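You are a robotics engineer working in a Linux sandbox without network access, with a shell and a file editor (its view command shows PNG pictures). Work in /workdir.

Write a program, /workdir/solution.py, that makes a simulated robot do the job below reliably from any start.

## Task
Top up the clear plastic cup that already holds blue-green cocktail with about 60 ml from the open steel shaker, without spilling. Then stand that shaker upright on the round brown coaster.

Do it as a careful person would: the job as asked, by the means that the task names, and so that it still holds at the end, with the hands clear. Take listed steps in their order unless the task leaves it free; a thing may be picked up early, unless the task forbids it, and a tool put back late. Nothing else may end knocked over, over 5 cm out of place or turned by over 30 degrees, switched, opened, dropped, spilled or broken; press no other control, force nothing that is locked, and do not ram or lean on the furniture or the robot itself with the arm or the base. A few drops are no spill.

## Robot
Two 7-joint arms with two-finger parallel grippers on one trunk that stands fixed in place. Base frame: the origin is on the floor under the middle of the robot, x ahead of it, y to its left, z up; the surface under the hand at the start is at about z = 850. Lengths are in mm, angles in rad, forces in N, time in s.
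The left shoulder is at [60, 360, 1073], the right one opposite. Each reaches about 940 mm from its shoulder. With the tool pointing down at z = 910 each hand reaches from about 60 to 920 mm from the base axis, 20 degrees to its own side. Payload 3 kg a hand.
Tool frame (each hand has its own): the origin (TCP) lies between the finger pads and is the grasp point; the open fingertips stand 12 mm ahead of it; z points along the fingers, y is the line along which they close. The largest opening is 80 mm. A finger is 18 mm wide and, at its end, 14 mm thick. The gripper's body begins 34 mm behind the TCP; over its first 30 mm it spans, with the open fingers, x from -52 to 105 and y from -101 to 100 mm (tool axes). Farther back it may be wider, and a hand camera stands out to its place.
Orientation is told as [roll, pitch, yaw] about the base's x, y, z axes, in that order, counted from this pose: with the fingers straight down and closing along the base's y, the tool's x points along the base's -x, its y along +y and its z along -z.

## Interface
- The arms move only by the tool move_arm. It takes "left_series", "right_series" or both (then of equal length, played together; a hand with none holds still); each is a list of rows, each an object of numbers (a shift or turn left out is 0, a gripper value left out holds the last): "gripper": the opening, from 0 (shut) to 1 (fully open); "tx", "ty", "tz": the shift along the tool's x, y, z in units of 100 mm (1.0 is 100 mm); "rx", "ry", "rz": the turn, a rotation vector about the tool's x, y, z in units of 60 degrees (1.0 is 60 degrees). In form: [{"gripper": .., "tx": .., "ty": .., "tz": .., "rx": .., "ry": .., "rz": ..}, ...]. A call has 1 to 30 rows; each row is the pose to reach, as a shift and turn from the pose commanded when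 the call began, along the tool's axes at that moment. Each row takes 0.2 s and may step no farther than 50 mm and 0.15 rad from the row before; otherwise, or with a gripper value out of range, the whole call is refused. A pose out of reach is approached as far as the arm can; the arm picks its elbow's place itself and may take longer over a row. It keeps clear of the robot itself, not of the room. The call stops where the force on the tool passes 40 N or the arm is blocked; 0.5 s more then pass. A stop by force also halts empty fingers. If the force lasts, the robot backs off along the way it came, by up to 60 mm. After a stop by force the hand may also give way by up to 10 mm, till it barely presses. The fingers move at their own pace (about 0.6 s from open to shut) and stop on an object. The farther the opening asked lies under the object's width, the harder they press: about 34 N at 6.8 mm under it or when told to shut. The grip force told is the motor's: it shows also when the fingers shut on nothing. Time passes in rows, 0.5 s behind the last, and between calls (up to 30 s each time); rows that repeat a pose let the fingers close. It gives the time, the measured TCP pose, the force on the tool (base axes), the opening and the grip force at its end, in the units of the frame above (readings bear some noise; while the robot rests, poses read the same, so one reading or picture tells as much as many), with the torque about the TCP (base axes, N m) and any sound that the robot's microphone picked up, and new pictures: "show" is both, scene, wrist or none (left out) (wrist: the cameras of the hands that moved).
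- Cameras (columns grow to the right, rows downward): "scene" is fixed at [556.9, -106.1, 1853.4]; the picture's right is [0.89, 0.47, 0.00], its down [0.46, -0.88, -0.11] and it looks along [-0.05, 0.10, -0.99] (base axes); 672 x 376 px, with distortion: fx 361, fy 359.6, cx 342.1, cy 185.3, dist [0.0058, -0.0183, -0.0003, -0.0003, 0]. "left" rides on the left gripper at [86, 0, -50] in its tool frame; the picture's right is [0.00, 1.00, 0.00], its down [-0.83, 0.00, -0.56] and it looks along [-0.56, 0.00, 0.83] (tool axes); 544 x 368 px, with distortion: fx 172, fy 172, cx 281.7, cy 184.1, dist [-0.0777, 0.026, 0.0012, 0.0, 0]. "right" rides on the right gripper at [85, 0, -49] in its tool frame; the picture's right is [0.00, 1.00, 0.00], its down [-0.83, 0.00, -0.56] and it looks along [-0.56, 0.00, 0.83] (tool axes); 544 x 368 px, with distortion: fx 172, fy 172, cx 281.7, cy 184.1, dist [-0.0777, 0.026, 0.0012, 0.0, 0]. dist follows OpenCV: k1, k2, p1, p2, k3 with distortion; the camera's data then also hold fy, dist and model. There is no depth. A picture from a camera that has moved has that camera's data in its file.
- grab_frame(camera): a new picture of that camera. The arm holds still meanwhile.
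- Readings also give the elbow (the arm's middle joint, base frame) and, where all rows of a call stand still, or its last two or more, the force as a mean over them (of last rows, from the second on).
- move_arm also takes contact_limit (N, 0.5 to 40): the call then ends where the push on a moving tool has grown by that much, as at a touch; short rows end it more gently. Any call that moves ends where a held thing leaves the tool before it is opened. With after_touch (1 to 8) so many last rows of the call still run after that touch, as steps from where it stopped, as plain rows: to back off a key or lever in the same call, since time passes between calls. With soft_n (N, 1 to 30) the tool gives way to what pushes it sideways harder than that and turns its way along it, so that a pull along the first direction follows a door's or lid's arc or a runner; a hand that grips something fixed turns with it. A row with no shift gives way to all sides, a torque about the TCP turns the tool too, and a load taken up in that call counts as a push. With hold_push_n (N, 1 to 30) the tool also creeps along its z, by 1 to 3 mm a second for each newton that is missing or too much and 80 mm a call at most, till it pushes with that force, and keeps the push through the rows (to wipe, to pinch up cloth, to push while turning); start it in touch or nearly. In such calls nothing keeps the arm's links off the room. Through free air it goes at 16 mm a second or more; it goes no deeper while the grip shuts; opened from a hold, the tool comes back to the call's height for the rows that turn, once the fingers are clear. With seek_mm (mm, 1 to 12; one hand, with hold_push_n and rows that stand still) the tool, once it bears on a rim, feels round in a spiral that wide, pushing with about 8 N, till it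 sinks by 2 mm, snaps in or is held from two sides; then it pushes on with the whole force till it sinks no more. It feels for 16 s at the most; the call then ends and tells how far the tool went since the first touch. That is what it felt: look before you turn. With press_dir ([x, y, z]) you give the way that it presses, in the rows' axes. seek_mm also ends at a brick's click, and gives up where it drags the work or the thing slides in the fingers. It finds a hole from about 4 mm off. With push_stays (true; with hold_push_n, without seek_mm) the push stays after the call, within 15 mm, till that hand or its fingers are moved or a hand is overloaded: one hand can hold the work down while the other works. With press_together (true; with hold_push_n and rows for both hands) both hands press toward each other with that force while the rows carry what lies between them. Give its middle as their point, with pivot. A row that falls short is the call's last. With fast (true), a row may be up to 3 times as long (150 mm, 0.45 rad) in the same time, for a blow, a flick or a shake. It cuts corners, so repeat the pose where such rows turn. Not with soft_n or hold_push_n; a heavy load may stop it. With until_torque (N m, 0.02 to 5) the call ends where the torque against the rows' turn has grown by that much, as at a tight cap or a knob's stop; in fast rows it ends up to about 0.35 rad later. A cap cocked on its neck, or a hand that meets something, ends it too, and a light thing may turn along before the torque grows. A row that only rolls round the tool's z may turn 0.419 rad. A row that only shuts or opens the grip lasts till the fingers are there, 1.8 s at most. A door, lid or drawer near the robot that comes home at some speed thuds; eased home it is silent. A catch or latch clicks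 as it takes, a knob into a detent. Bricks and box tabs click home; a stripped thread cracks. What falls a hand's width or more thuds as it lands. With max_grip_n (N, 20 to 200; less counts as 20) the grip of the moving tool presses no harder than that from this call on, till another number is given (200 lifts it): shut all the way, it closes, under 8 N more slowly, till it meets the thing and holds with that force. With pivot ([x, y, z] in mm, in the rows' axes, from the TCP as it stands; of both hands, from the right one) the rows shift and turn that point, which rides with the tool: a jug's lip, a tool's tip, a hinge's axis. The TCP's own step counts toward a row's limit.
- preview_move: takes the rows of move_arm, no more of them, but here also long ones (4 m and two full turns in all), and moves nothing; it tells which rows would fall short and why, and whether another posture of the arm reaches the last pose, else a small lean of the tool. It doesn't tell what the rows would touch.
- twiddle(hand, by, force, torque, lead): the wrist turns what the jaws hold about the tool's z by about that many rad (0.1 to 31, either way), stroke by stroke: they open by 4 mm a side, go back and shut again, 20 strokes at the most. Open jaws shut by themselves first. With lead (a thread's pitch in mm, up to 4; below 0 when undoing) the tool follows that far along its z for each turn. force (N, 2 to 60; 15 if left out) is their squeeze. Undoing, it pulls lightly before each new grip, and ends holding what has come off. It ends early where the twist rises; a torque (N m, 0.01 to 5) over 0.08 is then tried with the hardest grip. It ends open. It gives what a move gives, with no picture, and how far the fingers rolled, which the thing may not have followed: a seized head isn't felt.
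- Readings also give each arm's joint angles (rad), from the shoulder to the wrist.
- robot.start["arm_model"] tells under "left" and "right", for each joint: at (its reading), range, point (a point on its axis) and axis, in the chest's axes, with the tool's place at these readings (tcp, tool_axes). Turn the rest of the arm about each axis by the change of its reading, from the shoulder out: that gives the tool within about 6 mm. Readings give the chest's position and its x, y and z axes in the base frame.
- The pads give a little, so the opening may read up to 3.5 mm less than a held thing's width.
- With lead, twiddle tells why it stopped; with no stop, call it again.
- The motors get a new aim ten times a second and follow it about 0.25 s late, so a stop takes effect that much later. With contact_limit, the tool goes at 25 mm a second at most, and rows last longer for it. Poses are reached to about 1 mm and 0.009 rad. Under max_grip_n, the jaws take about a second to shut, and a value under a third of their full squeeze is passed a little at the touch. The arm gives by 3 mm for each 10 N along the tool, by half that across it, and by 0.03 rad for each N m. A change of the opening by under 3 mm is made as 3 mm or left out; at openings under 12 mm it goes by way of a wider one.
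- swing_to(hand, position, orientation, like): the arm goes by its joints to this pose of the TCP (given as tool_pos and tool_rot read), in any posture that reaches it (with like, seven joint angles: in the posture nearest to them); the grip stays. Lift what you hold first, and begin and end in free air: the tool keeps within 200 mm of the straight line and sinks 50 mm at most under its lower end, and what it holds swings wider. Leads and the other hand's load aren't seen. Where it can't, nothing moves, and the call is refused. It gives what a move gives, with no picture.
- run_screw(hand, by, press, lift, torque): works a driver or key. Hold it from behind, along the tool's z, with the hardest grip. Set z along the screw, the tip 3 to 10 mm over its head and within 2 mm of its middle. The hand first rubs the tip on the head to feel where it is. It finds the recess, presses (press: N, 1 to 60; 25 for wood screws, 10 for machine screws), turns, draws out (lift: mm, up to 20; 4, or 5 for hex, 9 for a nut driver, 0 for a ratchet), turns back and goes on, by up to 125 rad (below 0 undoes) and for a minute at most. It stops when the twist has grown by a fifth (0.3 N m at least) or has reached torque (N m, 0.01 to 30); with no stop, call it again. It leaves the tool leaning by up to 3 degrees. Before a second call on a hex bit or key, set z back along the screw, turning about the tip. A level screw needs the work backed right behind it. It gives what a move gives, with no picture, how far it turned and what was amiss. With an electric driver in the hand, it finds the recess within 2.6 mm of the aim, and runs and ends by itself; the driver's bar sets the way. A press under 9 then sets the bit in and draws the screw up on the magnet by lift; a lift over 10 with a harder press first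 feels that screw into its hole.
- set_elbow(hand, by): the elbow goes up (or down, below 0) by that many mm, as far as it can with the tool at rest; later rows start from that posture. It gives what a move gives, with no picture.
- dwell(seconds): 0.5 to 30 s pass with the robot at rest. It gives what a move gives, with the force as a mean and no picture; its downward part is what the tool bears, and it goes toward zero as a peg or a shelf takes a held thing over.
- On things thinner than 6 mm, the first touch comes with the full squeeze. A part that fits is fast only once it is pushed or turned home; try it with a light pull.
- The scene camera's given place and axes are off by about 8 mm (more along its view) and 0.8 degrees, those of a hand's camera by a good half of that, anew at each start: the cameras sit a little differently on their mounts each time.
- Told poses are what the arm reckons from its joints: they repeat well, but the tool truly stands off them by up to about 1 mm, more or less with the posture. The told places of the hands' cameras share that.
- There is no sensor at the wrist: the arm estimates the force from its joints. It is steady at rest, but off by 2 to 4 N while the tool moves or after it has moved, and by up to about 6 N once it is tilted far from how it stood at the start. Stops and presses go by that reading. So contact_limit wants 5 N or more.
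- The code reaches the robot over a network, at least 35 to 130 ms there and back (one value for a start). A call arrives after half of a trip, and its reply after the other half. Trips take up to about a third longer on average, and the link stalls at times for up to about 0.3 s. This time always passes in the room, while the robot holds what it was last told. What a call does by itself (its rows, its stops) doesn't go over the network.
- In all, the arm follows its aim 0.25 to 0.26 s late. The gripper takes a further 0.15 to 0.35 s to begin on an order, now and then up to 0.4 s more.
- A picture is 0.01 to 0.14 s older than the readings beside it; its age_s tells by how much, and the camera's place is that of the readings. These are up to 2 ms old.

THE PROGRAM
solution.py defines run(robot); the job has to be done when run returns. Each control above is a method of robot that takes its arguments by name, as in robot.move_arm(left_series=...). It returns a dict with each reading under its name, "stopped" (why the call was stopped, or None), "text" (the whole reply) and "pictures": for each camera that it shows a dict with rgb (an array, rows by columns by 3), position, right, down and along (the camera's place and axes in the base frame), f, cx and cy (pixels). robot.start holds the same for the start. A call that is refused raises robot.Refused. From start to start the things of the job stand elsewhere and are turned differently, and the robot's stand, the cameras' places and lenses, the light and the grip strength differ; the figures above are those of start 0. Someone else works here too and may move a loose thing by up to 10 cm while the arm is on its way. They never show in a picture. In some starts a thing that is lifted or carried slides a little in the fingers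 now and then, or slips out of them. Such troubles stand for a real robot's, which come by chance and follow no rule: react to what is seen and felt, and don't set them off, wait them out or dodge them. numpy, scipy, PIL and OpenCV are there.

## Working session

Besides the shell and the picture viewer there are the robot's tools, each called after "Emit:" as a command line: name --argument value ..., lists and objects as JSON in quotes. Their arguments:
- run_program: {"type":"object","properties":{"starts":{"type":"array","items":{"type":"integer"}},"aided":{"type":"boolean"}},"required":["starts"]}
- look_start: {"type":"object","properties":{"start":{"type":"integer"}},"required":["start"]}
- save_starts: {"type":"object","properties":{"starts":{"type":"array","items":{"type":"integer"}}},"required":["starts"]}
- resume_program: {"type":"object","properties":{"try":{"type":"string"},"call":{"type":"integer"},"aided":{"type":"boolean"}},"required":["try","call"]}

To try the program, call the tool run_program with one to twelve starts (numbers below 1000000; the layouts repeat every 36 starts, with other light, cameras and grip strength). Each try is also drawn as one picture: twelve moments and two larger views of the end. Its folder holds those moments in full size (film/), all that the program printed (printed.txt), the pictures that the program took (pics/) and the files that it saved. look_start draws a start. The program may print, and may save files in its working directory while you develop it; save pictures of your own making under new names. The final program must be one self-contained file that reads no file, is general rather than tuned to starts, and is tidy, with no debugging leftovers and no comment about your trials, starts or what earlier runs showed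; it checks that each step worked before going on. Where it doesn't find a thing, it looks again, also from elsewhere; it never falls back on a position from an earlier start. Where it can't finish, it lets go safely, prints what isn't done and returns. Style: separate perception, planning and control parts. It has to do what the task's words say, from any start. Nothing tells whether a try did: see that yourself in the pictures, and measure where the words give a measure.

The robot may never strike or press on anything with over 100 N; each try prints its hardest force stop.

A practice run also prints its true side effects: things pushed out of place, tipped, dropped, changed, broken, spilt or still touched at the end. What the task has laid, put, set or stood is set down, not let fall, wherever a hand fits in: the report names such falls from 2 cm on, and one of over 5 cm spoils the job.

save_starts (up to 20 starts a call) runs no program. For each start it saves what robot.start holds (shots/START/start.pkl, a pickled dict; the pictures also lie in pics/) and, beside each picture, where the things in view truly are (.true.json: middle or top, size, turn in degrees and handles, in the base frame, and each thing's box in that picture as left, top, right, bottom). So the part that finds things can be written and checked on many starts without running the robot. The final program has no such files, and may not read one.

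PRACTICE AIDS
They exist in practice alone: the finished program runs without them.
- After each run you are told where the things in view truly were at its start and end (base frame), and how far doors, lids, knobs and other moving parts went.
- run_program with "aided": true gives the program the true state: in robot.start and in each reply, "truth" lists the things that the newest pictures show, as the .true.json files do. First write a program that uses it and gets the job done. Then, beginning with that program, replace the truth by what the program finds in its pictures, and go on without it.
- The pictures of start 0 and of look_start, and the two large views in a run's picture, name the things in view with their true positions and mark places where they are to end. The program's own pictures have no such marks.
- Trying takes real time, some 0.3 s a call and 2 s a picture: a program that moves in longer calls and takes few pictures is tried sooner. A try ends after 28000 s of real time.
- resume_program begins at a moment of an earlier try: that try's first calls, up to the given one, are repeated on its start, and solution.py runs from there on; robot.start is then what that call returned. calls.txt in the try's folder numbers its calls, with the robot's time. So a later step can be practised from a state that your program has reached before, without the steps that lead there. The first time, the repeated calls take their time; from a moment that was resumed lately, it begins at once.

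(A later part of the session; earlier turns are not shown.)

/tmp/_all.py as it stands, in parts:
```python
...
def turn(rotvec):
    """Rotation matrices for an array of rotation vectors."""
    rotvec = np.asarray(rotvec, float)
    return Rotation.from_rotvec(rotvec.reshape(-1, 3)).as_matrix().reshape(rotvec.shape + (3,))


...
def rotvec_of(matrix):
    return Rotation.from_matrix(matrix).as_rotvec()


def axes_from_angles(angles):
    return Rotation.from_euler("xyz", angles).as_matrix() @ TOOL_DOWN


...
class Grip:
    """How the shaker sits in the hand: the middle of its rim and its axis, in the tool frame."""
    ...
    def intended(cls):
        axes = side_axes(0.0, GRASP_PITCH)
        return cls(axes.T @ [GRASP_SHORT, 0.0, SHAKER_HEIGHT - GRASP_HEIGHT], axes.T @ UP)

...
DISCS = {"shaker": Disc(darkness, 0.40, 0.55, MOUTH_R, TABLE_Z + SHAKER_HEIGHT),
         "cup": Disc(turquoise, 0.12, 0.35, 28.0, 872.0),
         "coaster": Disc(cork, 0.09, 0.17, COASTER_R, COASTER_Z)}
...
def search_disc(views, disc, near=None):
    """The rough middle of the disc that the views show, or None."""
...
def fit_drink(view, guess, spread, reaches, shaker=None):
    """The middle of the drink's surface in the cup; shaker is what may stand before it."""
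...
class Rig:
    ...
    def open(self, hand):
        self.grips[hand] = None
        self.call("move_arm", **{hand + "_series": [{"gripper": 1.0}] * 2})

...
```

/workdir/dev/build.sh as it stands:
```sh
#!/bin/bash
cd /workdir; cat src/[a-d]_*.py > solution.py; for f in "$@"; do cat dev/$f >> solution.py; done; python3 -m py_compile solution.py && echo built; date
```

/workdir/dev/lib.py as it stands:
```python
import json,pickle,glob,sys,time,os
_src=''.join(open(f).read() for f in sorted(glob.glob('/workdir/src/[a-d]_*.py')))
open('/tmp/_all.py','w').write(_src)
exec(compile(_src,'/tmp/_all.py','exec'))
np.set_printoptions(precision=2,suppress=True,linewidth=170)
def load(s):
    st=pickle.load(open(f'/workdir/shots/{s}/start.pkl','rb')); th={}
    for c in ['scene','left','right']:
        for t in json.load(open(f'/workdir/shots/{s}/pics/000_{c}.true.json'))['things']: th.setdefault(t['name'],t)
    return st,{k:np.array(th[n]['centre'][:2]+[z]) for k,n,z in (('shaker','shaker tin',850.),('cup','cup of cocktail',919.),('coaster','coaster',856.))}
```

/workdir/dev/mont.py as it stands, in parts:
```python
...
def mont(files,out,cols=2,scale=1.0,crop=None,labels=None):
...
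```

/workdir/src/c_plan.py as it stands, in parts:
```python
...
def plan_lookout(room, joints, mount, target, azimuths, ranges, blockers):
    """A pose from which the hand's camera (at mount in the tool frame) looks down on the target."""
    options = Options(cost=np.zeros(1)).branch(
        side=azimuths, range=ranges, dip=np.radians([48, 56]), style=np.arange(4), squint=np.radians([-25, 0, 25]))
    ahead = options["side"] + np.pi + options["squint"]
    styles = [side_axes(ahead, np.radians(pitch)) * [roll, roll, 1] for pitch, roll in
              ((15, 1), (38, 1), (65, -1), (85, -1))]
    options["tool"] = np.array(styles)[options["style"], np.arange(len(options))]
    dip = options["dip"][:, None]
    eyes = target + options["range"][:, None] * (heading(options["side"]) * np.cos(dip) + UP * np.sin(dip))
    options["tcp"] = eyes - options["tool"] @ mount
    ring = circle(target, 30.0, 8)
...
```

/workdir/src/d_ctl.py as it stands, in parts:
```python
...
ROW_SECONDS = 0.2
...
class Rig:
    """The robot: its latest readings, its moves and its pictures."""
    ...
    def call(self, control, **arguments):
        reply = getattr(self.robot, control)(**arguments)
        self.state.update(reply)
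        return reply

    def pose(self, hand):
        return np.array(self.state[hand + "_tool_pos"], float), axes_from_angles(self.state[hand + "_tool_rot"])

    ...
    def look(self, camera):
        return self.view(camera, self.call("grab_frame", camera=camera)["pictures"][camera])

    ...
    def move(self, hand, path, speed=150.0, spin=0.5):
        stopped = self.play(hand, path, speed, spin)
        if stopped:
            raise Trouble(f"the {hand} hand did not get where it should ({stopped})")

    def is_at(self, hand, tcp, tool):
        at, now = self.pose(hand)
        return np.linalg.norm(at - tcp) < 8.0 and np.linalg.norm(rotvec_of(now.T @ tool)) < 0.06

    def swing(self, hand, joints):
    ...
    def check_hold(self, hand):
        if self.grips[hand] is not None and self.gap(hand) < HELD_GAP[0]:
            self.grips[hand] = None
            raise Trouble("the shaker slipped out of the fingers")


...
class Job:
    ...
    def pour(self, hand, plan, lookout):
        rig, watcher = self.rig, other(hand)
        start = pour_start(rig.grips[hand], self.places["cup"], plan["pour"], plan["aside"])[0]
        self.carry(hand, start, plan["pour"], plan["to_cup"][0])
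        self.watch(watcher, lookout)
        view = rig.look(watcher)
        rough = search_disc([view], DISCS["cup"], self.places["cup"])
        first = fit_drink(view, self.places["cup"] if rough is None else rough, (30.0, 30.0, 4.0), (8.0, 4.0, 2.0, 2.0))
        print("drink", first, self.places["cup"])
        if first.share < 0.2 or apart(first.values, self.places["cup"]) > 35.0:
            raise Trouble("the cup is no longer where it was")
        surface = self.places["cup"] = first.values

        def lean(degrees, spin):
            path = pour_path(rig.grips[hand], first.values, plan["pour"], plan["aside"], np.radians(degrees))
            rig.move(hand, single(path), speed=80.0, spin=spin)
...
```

View /tmp/a.png

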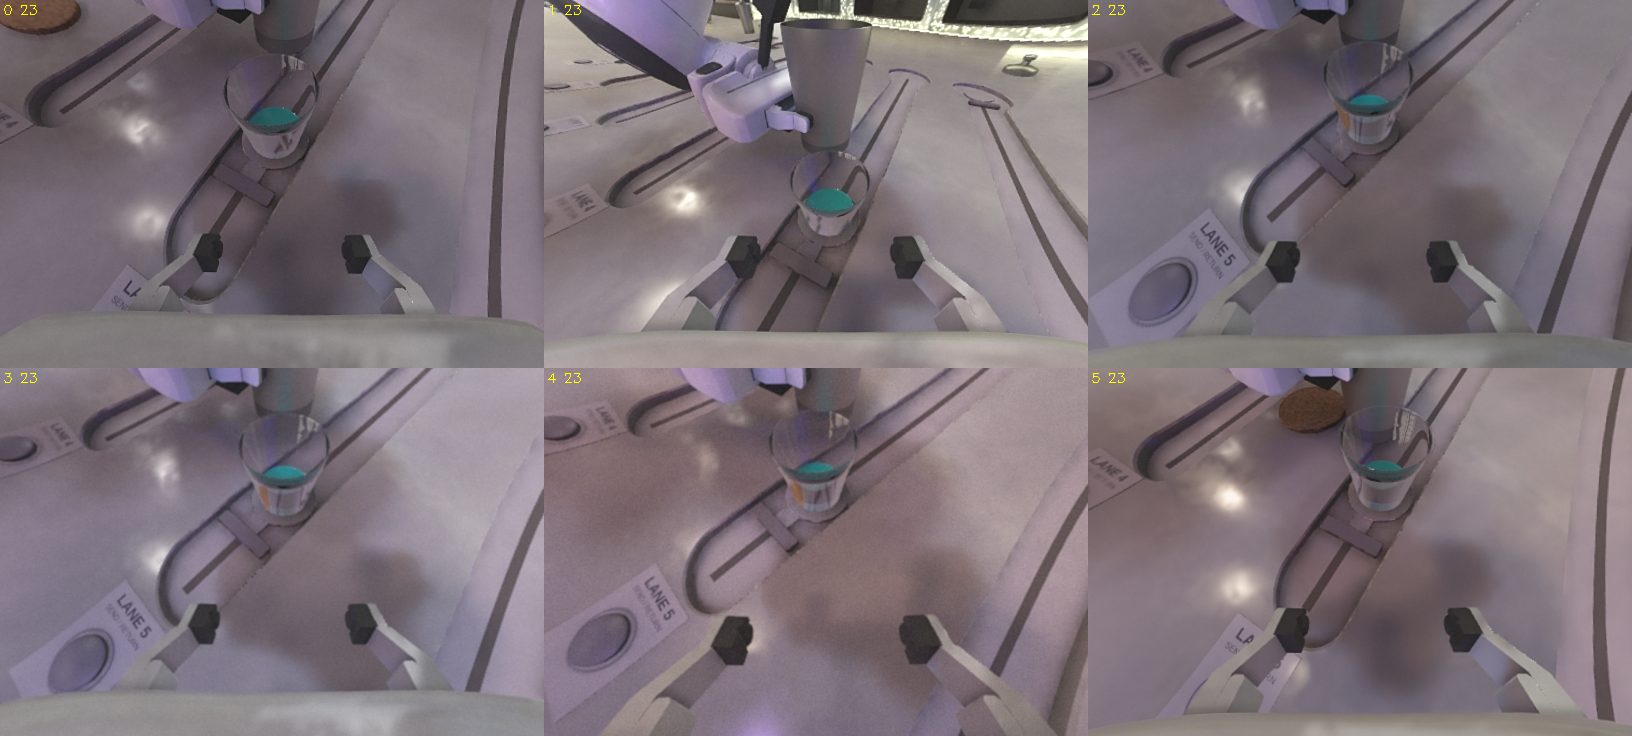

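View /tmp/b.png

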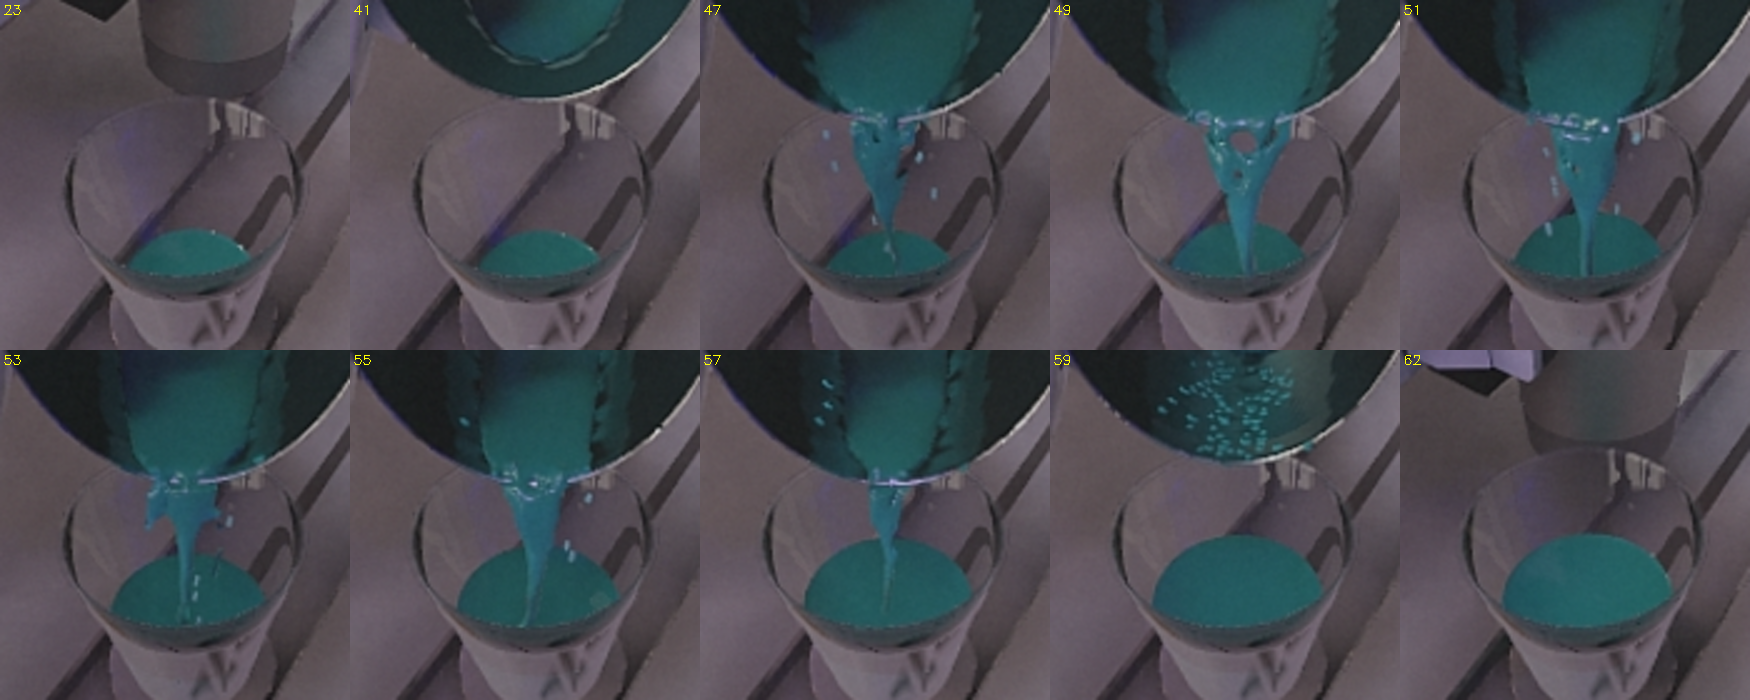

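```bash
cd /workdir; cat > dev/ana.py <<'E'
import sys; sys.path.insert(0,'/workdir/dev')
from lib import *; from mont import mont
def log(r): return pickle.load(open(f'/workdir/runs/{r}/log.pkl','rb'))
def thing(o,name):
    t=o.get('truth')
    if t is None: return None
    def walk(x):
        if isinstance(x,dict):
            if x.get('name')==name: return x
            for v in x.values():
                r=walk(v)
                if r: return r
        elif isinstance(x,(list,tuple)):
            for v in x:
                r=walk(v)
                if r: return r
    return walk(t)
def inhand(r,hand='left',every=False):
    L=log(r); st={}; last=None
    for i,(n,kw,o) in enumerate(L):
        st.update(o); t=thing(o,'shaker tin')
        if not t: continue
        tcp=np.array(st[hand+'_tool_pos']); R=axes_from_angles(st[hand+'_tool_rot'])
        c=(np.array(t['centre'])-tcp)@R
        if np.linalg.norm(c)<90 and (every or last is None or np.linalg.norm(c-last)>1.2):
            print(i,n,st['time'],'c',c,'gap',st[hand+'_finger_gap'],st[hand+'_finger_force'],'true',t['centre'],{k:v for k,v in t.items() if 'tilt' in k},'tcpz',tcp[2]); last=c
if __name__=='__main__':
    for r in sys.argv[2:]:
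        print(r); inhand(r,sys.argv[1])
E
python3 - <<'E'
import sys; sys.path.insert(0,'/workdir/dev')
from ana import *
L=log('008_start5'); print(thing(L[30][2],'shaker tin')); print(L[-1][2]['text'][:1500])
g=Grip.intended(); print(g.rim-70*g.axis)
E
python3 dev/ana.py left 008_start{0,1,2,3,4,5}
```

```text
{'name': 'shaker tin', 'centre': [773.0, -184.0, 935.0], 'size': [87.0, 85.0, 140.0], 'yaw': 96.0, 'tilt': 55, 'foot_top_z': [845.0, 1024.0]}
time: 71.1
left_tool_pos: [731.9, -81.5, 930.6]
left_tool_rot: [-0.025, 1.496, 1.84]
left_force: [2.7, 2.7, 17.4]
left_ft_torque: [0.4, 0.42, -0.61]
left_finger_gap: 77.1
left_finger_force: 34.9
left_joint angles: [0.613, 0.843, -0.225, 1.529, 2.187, 1.107, 0.726]
left_elbow: [308.0, 209.0, 1223.0]
right_tool_pos: [399.2, -469.9, 1230.4]
right_tool_rot: [-0.002, -0.002, 0.0]
right_force: [1.8, 0.0, 1.7]
right_ft_torque: [-0.27, 0.15, -0.06]
right_finger_gap: 80.0
right_finger_force: 0.0
right_joint angles: [-0.061, -0.642, -0.178, 2.257, -0.108, 1.518, -0.199]
right_elbow: [-65.0, -366.9, 1374.9]
left joints allow a turn about the tool's z of: [4.712, -1.396]
chest position: [-0.2, 0.0, 1073.0]
chest axes: [[1.0, 0.0, 0.0004], [0.0, 1.0, 0.0], [-0.0004, 0.0, 1.0]]
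[13.97  0.    4.8 ]
008_start0
9 move_arm 18.0 c [-22.16  -0.25  53.96] gap 79.9 0.0 true [583.0, -94.0, 920.0] {'tilt': 0} tcpz 946.7
11 move_arm 19.6 c [17.37 -0.88 39.75] gap 79.9 0.0 true [583.0, -94.0, 920.0] {'tilt': 0} tcpz 906.3
12 move_arm 20.7 c [16.07  0.08 25.41] gap 79.9 0.1 true [583.0, -94.0, 920.0] {'tilt': 0} tcpz 906.3
13 move_arm 22.7 c [13.86  0.6   4.7 ] gap 79.9 0.0 true [583.0, -94.0, 920.0] {'tilt': 0} tcpz 906.6
24 move_arm 39.1 c [13.36 -0.64  4.46] gap 75.8 33.9 true [717.0, -193.0, 949.0] {'tilt': 50} tcpz 942.4
44 move_arm 49.9 c [14.34 -0.03  4.87] gap 75.8 34.5 true [713.0, -199.0, 962.0] {'tilt': 75} tcpz 961.3
72 move_arm 77.9 c [17.09 -0.84 45.25] gap 79.9 0.0 true [554.0, 175.0, 926.0] {'tilt': 0} tcpz 912.8
008_start1
9 move_arm 18.2 c [-22.86  -0.42  54.11] gap 80.0 0.1 true [749.0, -72.0, 920.0] {'tilt': 0} tcpz 947.1
11 move_arm 20.0 c [17.7   1.35 41.07] gap 80.0 0.1 true [749.0, -72.0, 920.0] {'tilt': 0} tcpz 906.1
12 move_arm 21.0 c [15.7   1.73 25.69] gap 80.0 0.1 true [749.0, -72.0, 920.0] {'tilt': 0} tcpz 906.7
13 move_arm 23.1 c [13.81  0.83  5.67] gap 80.0 0.0 true [749.0, -72.0, 920.0] {'tilt': 0} tcpz 906.7
23 grab_frame 36.0 c [14.09 -0.16  4.91] gap 75.0 33.0 true [730.0, -175.0, 950.0] {'tilt': 0} tcpz 936.4
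36 move_arm 47.0 c [14.68  1.    4.97] gap 75.0 33.6 true [716.0, -195.0, 954.0] {'tilt': 65} tcpz 951.6
59 grab_frame 60.0 c [13.59  0.51  4.61] gap 75.0 32.6 true [714.0, -196.0, 961.0] {'tilt': 75} tcpz 960.8
67 move_arm 74.6 c [13.57  0.35  5.92] gap 75.0 32.6 true [697.0, 167.0, 949.0] {'tilt': 0} tcpz 936.0
72 move_arm 82.6 c [17.52 -0.8  45.03] gap 80.0 0.1 true [696.0, 168.0, 926.0] {'tilt': 0} tcpz 912.4
008_start2
9 move_arm 16.3 c [-21.85  -0.51  53.43] gap 80.0 0.0 true [728.0, -203.0, 920.0] {'tilt': 0} tcpz 946.4
11 move_arm 17.9 c [17.59 -0.09 40.83] gap 80.0 0.0 true [728.0, -203.0, 920.0] {'tilt': 0} tcpz 906.1
12 move_arm 18.9 c [14.85 -0.08 25.84] gap 80.0 0.1 true [728.0, -203.0, 920.0] {'tilt': 0} tcpz 907.5
13 move_arm 20.7 c [14.05  0.76  5.59] gap 80.0 0.1 true [728.0, -203.0, 920.0] {'tilt': 0} tcpz 906.5
17 move_arm 24.1 c [14.5  -0.76  6.  ] gap 74.9 44.1 true [729.0, -203.0, 950.0] {'tilt': 0} tcpz 936.1
008_start3
9 move_arm 18.9 c [-21.82   0.91  53.27] gap 80.1 0.1 true [613.0, -149.0, 920.0] {'tilt': 0} tcpz 946.2
11 move_arm 20.7 c [17.04 -0.45 40.81] gap 80.1 0.1 true [613.0, -149.0, 920.0] {'tilt': 0} tcpz 906.6
12 move_arm 21.7 c [16.63 -0.19 26.14] gap 80.1 0.0 true [613.0, -149.0, 920.0] {'tilt': 0} tcpz 905.7
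13 move_arm 23.7 c [13.46 -0.16  6.45] gap 80.1 0.2 true [613.0, -149.0, 920.0] {'tilt': 0} tcpz 907.2
008_start4
9 move_arm 16.0 c [-21.53   3.05  55.69] gap 80.0 0.1 true [772.0, -86.0, 920.0] {'tilt': 0} tcpz 946.6
11 move_arm 17.7 c [17.07  1.72 38.66] gap 80.0 0.0 true [772.0, -86.0, 920.0] {'tilt': 0} tcpz 906.3
12 move_arm 18.7 c [14.82  1.21 25.31] gap 80.0 0.1 true [772.0, -86.0, 920.0] {'tilt': 0} tcpz 907.4
13 move_arm 20.7 c [14.51  1.22  4.14] gap 80.0 0.0 true [772.0, -86.0, 920.0] {'tilt': 0} tcpz 905.9
20 grab_frame 27.6 c [13.73  0.19  4.35] gap 75.7 45.5 true [812.0, -164.0, 949.0] {'tilt': 0} tcpz 935.7
26 move_arm 36.9 c [14.48  0.74  5.66] gap 75.7 45.3 true [790.0, -187.0, 948.0] {'tilt': 52} tcpz 942.7
45 grab_frame 46.8 c [15.2   0.67  4.39] gap 75.7 45.2 true [786.0, -191.0, 962.0] {'tilt': 75} tcpz 961.5
52 move_arm 50.7 c [15.02  1.41  5.52] gap 75.6 44.5 true [785.0, -194.0, 966.0] {'tilt': 82} tcpz 968.7
61 move_arm 58.2 c [14.57 -0.08  5.07] gap 75.6 44.9 true [802.0, -163.0, 950.0] {'tilt': 0} tcpz 935.9
67 move_arm 67.2 c [15.34  0.1   6.76] gap 74.9 41.4 true [665.0, 145.0, 950.0] {'tilt': 0} tcpz 935.3
72 move_arm 75.1 c [18.29  0.53 47.  ] gap 80.0 0.0 true [664.0, 144.0, 926.0] {'tilt': 0} tcpz 911.8
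008_start5
9 move_arm 18.4 c [-21.55   1.32  54.56] gap 80.0 0.0 true [603.0, -132.0, 920.0] {'tilt': 0} tcpz 946.2
11 move_arm 20.1 c [17.85  0.1  41.3 ] gap 80.0 0.1 true [603.0, -132.0, 920.0] {'tilt': 0} tcpz 905.8
12 move_arm 21.1 c [15.95  0.54 26.97] gap 80.0 0.1 true [603.0, -132.0, 920.0] {'tilt': 0} tcpz 906.5
13 move_arm 23.1 c [13.66  0.3   6.64] gap 80.0 0.1 true [603.0, -132.0, 920.0] {'tilt': 0} tcpz 907.0
19 move_arm 31.4 c [-15.31  -0.18   8.68] gap 78.6 41.0 true [774.0, -170.0, 920.0] {'tilt': 1} tcpz 936.0
24 move_arm 40.0 c [-11.98   1.13  11.44] gap 78.2 39.7 true [774.0, -184.0, 928.0] {'tilt': 48} tcpz 941.1
57 grab_frame 57.3 c [-10.7    1.87  11.49] gap 78.2 39.4 true [771.0, -187.0, 963.0] {'tilt': 83} tcpz 970.9
61 move_arm 63.1 c [-4.44  0.12 10.78] gap 77.1 35.4 true [777.0, -182.0, 931.0] {'tilt': 3} tcpz 936.3
```

```bash
cd /workdir; python3 - <<'E'
import sys; sys.path.insert(0,'/workdir/dev')
from ana import *
for r,rg in (('008_start5',(15,17,19,24,58,61,67,69)),('008_start4',(61,67,69))):
  L=log(r)
  for i in rg:
    n,kw,o=L[i]; print(r,i,n,len(kw.get('left_series',[])),o['stopped'],thing(o,'shaker tin')); print('   ',' | '.join(l for l in o['text'].split('\n') if not l.startswith(('right','chest','left_j','left_el','left j'))))
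L=log('008_start5'); ims=[];labs=[]
for i in (14,16,18,20,25,60,68):
    p=L[i][2]['pictures']; c=list(p)[0]; ims.append(p[c]['rgb'][...,::-1].copy()); labs.append(f'{i}')
L=log('008_start0')
for i in (20,60):
    p=L[i][2]['pictures']; c=list(p)[0]; ims.append(p[c]['rgb'][...,::-1].copy()); labs.append(f's0 {i}')
mont(ims,'/tmp/a.png',3,1.0,labels=labs)
E
```

```text
008_start5 15 move_arm 3 None {'name': 'shaker tin', 'centre': [603.0, -132.0, 920.0], 'size': [87.0, 85.0, 140.0], 'yaw': 83.0, 'tilt': 0, 'foot_top_z': [850.0, 990.0]}
    time: 24.8 | left_tool_pos: [600.9, -124.3, 906.9] | left_tool_rot: [-0.089, 1.48, 1.791] | left_force: [4.9, 4.0, 1.9] | left_mean force: [5.1, 4.18, 1.93] | left_ft_torque: [0.25, 0.36, -0.79] | left_finger_gap: 74.9 | left_finger_force: 41.1
008_start5 17 move_arm 5 None {'name': 'shaker tin', 'centre': [603.0, -131.0, 950.0], 'size': [87.0, 85.0, 140.0], 'yaw': 83.0, 'tilt': 1, 'foot_top_z': [880.0, 1021.0]}
    time: 26.4 | left_tool_pos: [601.4, -123.6, 937.0] | left_tool_rot: [-0.011, 1.489, 1.869] | left_force: [4.3, 4.3, -1.4] | left_ft_torque: [0.28, 0.22, -0.82] | left_finger_gap: 74.9 | left_finger_force: 40.4
008_start5 19 move_arm 10 None {'name': 'shaker tin', 'centre': [774.0, -170.0, 920.0], 'size': [87.0, 85.0, 140.0], 'yaw': 81.0, 'tilt': 1, 'foot_top_z': [849.0, 991.0]}
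    time: 31.4 | left_tool_pos: [771.8, -163.0, 936.0] | left_tool_rot: [0.023, 1.485, 1.878] | left_force: [2.9, 4.6, 5.2] | left_ft_torque: [0.21, 0.39, -0.57] | left_finger_gap: 78.6 | left_finger_force: 41.0
008_start5 24 move_arm 16 None {'name': 'shaker tin', 'centre': [774.0, -184.0, 928.0], 'size': [87.0, 85.0, 140.0], 'yaw': 91.0, 'tilt': 48, 'foot_top_z': [837.0, 1020.0]}
    time: 40.0 | left_tool_pos: [763.9, -182.5, 941.1] | left_tool_rot: [-0.979, 0.653, 0.904] | left_force: [4.3, 2.9, -0.9] | left_ft_torque: [0.13, 0.47, -0.52] | left_finger_gap: 78.2 | left_finger_force: 39.7
008_start5 58 move_arm 2 None {'name': 'shaker tin', 'centre': [773.0, -184.0, 951.0], 'size': [87.0, 85.0, 140.0], 'yaw': 111.0, 'tilt': 72, 'foot_top_z': [873.0, 1030.0]}
    time: 58.6 | left_tool_pos: [760.1, -185.8, 960.9] | left_tool_rot: [-1.025, 0.222, 0.881] | left_force: [3.3, 3.5, 0.2] | left_ft_torque: [0.16, 0.32, -0.48] | left_finger_gap: 78.2 | left_finger_force: 39.6
008_start5 61 move_arm 19 None {'name': 'shaker tin', 'centre': [777.0, -182.0, 931.0], 'size': [87.0, 85.0, 140.0], 'yaw': 80.0, 'tilt': 3, 'foot_top_z': [858.0, 1005.0]}
    time: 63.1 | left_tool_pos: [774.2, -172.0, 936.3] | left_tool_rot: [-0.084, 1.489, 1.768] | left_force: [4.0, 3.8, -0.8] | left_ft_torque: [0.37, 0.18, -0.62] | left_finger_gap: 77.1 | left_finger_force: 35.4
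008_start5 67 move_arm 7 None {'name': 'shaker tin', 'centre': [734.0, -88.0, 932.0], 'size': [87.0, 85.0, 140.0], 'yaw': 81.0, 'tilt': 3, 'foot_top_z': [859.0, 1004.0]}
    time: 70.1 | left_tool_pos: [730.9, -78.0, 936.4] | left_tool_rot: [0.026, 1.484, 1.883] | left_force: [4.4, 3.9, 1.0] | left_ft_torque: [0.5, 0.28, -0.76] | left_finger_gap: 77.1 | left_finger_force: 35.5
008_start5 69 move_arm 2 None {'name': 'shaker tin', 'centre': [735.0, -91.0, 926.0], 'size': [87.0, 85.0, 140.0], 'yaw': 81.0, 'tilt': 0, 'foot_top_z': [855.0, 996.0]}
    time: 71.1 | left_tool_pos: [731.9, -81.5, 930.6] | left_tool_rot: [-0.025, 1.496, 1.84] | left_force: [2.7, 2.7, 17.4] | left_ft_torque: [0.4, 0.42, -0.61] | left_finger_gap: 77.1 | left_finger_force: 34.9
008_start4 61 move_arm 19 None {'name': 'shaker tin', 'centre': [802.0, -163.0, 950.0], 'size': [87.0, 85.0, 140.0], 'yaw': 27.0, 'tilt': 0, 'foot_top_z': [880.0, 1020.0]}
    time: 58.2 | left_tool_pos: [798.5, -157.8, 935.9] | left_tool_rot: [-0.016, 1.487, 2.138] | left_force: [0.4, 0.1, -0.2] | left_ft_torque: [-0.18, 0.57, -0.16] | left_finger_gap: 75.6 | left_finger_force: 44.9
008_start4 67 move_arm 17 None {'name': 'shaker tin', 'centre': [665.0, 145.0, 950.0], 'size': [87.0, 85.0, 140.0], 'yaw': 21.0, 'tilt': 0, 'foot_top_z': [880.0, 1020.0]}
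    time: 67.2 | left_tool_pos: [661.0, 152.0, 935.3] | left_tool_rot: [0.026, 1.484, 2.124] | left_force: [1.7, -1.4, -0.3] | left_ft_torque: [-0.03, 0.43, -0.22] | left_finger_gap: 74.9 | left_finger_force: 41.4
008_start4 69 move_arm 2 None {'name': 'shaker tin', 'centre': [663.0, 144.0, 936.0], 'size': [87.0, 85.0, 140.0], 'yaw': 21.0, 'tilt': 0, 'foot_top_z': [865.0, 1006.0]}
    time: 68.2 | left_tool_pos: [659.4, 151.5, 921.2] | left_tool_rot: [0.03, 1.484, 2.128] | left_force: [0.8, -0.9, -0.5] | left_ft_torque: [-0.05, 0.57, -0.15] | left_finger_gap: 74.9 | left_finger_force: 41.3
```

View /tmp/a.png

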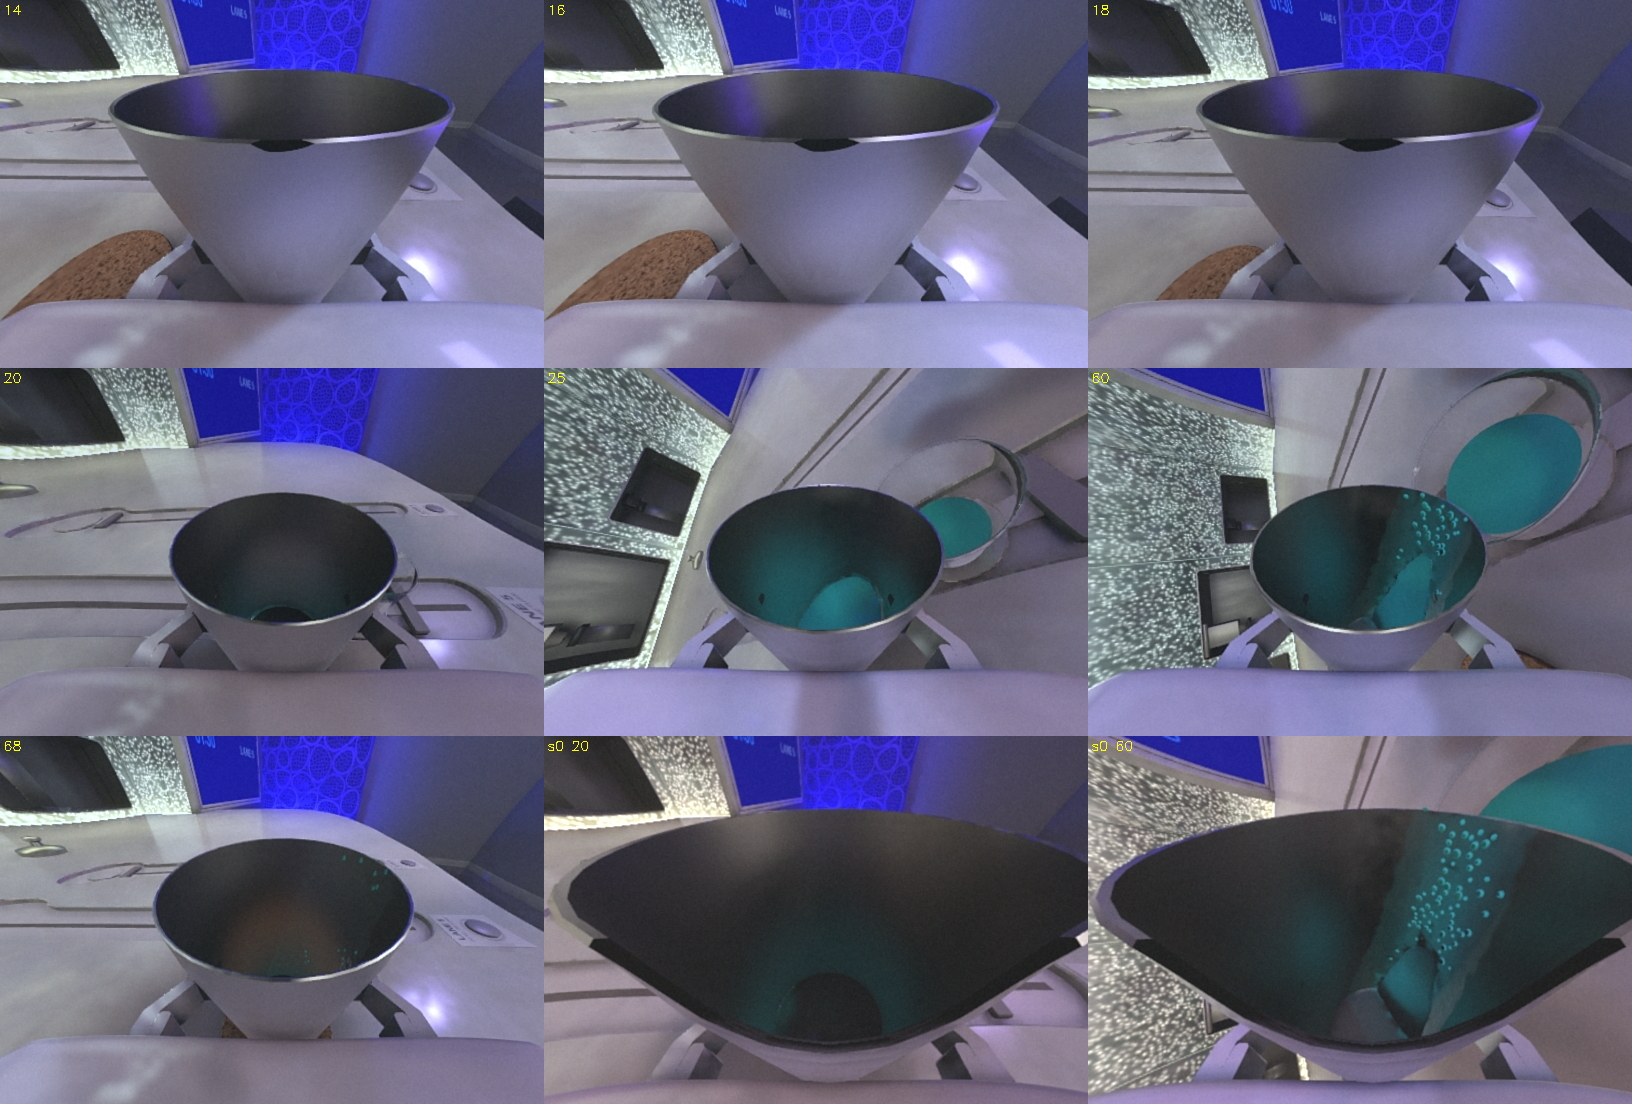

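```bash
cd /workdir; cat > dev/spy.py <<'E'


import pickle as _pickle, traceback as _tb, builtins as _b
_notes=[]
def print(*a): _notes.append(' '.join(str(x) for x in a))
class _Spy:
    def __init__(s,r): s._r=r; s.start=r.start; s.Refused=r.Refused; s.log=[('start',{},r.start)]; s.n=0
    def __getattr__(s,name):
        f=getattr(s._r,name)
        def g(**kw):
            o=f(**kw); s.n+=1; s.log.append((name,kw,o)); _Spy.now=(s.n,o.get('time'))
            if o.get('stopped') or 'out of reach' in o.get('text','') or 'sound' in o.get('text','') or 'heard' in o.get('text',''):
                print('##',s.n,name,(o.get('stopped') or '')[:90],[l for l in o['text'].split('\n') if 'reach' in l or 'sound' in l or 'heard' in l])
            return o
        return g
def note(*a): print('  .',getattr(_Spy,'now',''),*a)
_run=run
def run(robot):
    np.set_printoptions(precision=2,suppress=True,linewidth=200)
    spy=_Spy(robot)
    try: _run(spy)
    except Exception: print(_tb.format_exc()[-900:]); _b.print('CRASH')
    finally:
        _pickle.dump(spy.log,open('log.pkl','wb')); open('notes.txt','w').write('\n'.join(_notes)+'\n')
E
cat > dev/x1.py <<'E'


def _play(self, hand, path, speed, spin, **limits):
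        at, now = self.pose(hand)
        tcp, tool = np.vstack([at, path[0]]), np.concatenate([now[None], np.reshape(path[1], (-1, 3, 3))])
        turns = rotvec_of(tool[:-1].transpose(0, 2, 1) @ tool[1:])
        times = np.maximum(np.linalg.norm(np.diff(tcp, axis=0), axis=1) / speed, np.linalg.norm(turns, axis=1) / spin)
        clock = np.r_[0.0, np.cumsum(times + 1e-6)]
        paces = np.ones(int(np.ceil(clock[-1] / ROW_SECONDS)))
        if len(paces) > 2:
            paces = np.r_[0.5, paces, 0.5]
        place = np.interp(np.cumsum(paces) / paces.sum() * clock[-1], clock, np.arange(len(clock)))
        leg = np.minimum(place.astype(int), len(turns) - 1)
        share = (place - leg)[:, None]
        tcp, tool = tcp[leg] + share * (tcp[leg + 1] - tcp[leg]), tool[leg] @ turn(share * turns[leg])
        N = 4 if self.grips[hand] is not None and not limits else 30
        for first in range(0, len(tcp), N):
            steps = np.hstack([(tcp[first:first + N] - at) @ now / 100,
                               rotvec_of(now.T @ tool[first:first + N]) / (np.pi / 3)])
            rows = [dict(zip(("tx", "ty", "tz", "rx", "ry", "rz"), map(float, step))) for step in steps]
            stopped = self.call("move_arm", **{hand + "_series": rows}, **limits, **({'show':'wrist'} if N==4 and len(tcp)>2 else {}))["stopped"]
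            self.check_hold(hand)
            if stopped or not self.is_at(hand, tcp[first:first + N][-1], tool[first:first + N][-1]):
                return stopped or "the arm fell short"
            at, now = tcp[first:first + N][-1], tool[first:first + N][-1]
        return None
Rig.play=_play
def _watch(self, hand, lookout):
        self.rig.swing(hand, lookout.entry)
        self.lookouts[hand] = lookout
        view=self.rig.look(hand)
        rough = search_disc([view], DISCS["cup"], self.places["cup"])
        first = fit_drink(view, self.places["cup"] if rough is None else rough, (30.0, 30.0, 1.0), (8.0, 4.0, 2.0, 2.0))
        print('above',first); self.places['cup']=first.values
        self.rig.move(hand, lookout.post)
Job.watch=_watch
E
sed -i 's/dip=np.radians(\[48, 56\])/dip=np.radians([55, 60])/' src/c_plan.py
sed -i 's/first = fit_drink(view, self.places\["cup"\] if rough is None else rough, (30.0, 30.0, 4.0), (8.0, 4.0, 2.0, 2.0))/first = fit_drink(view, self.places["cup"], (30.0, 30.0, 1.0), (8.0, 4.0, 2.0, 2.0))/' src/d_ctl.py
dev/build.sh x1.py spy.py
```

```text
built
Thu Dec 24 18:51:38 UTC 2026
```

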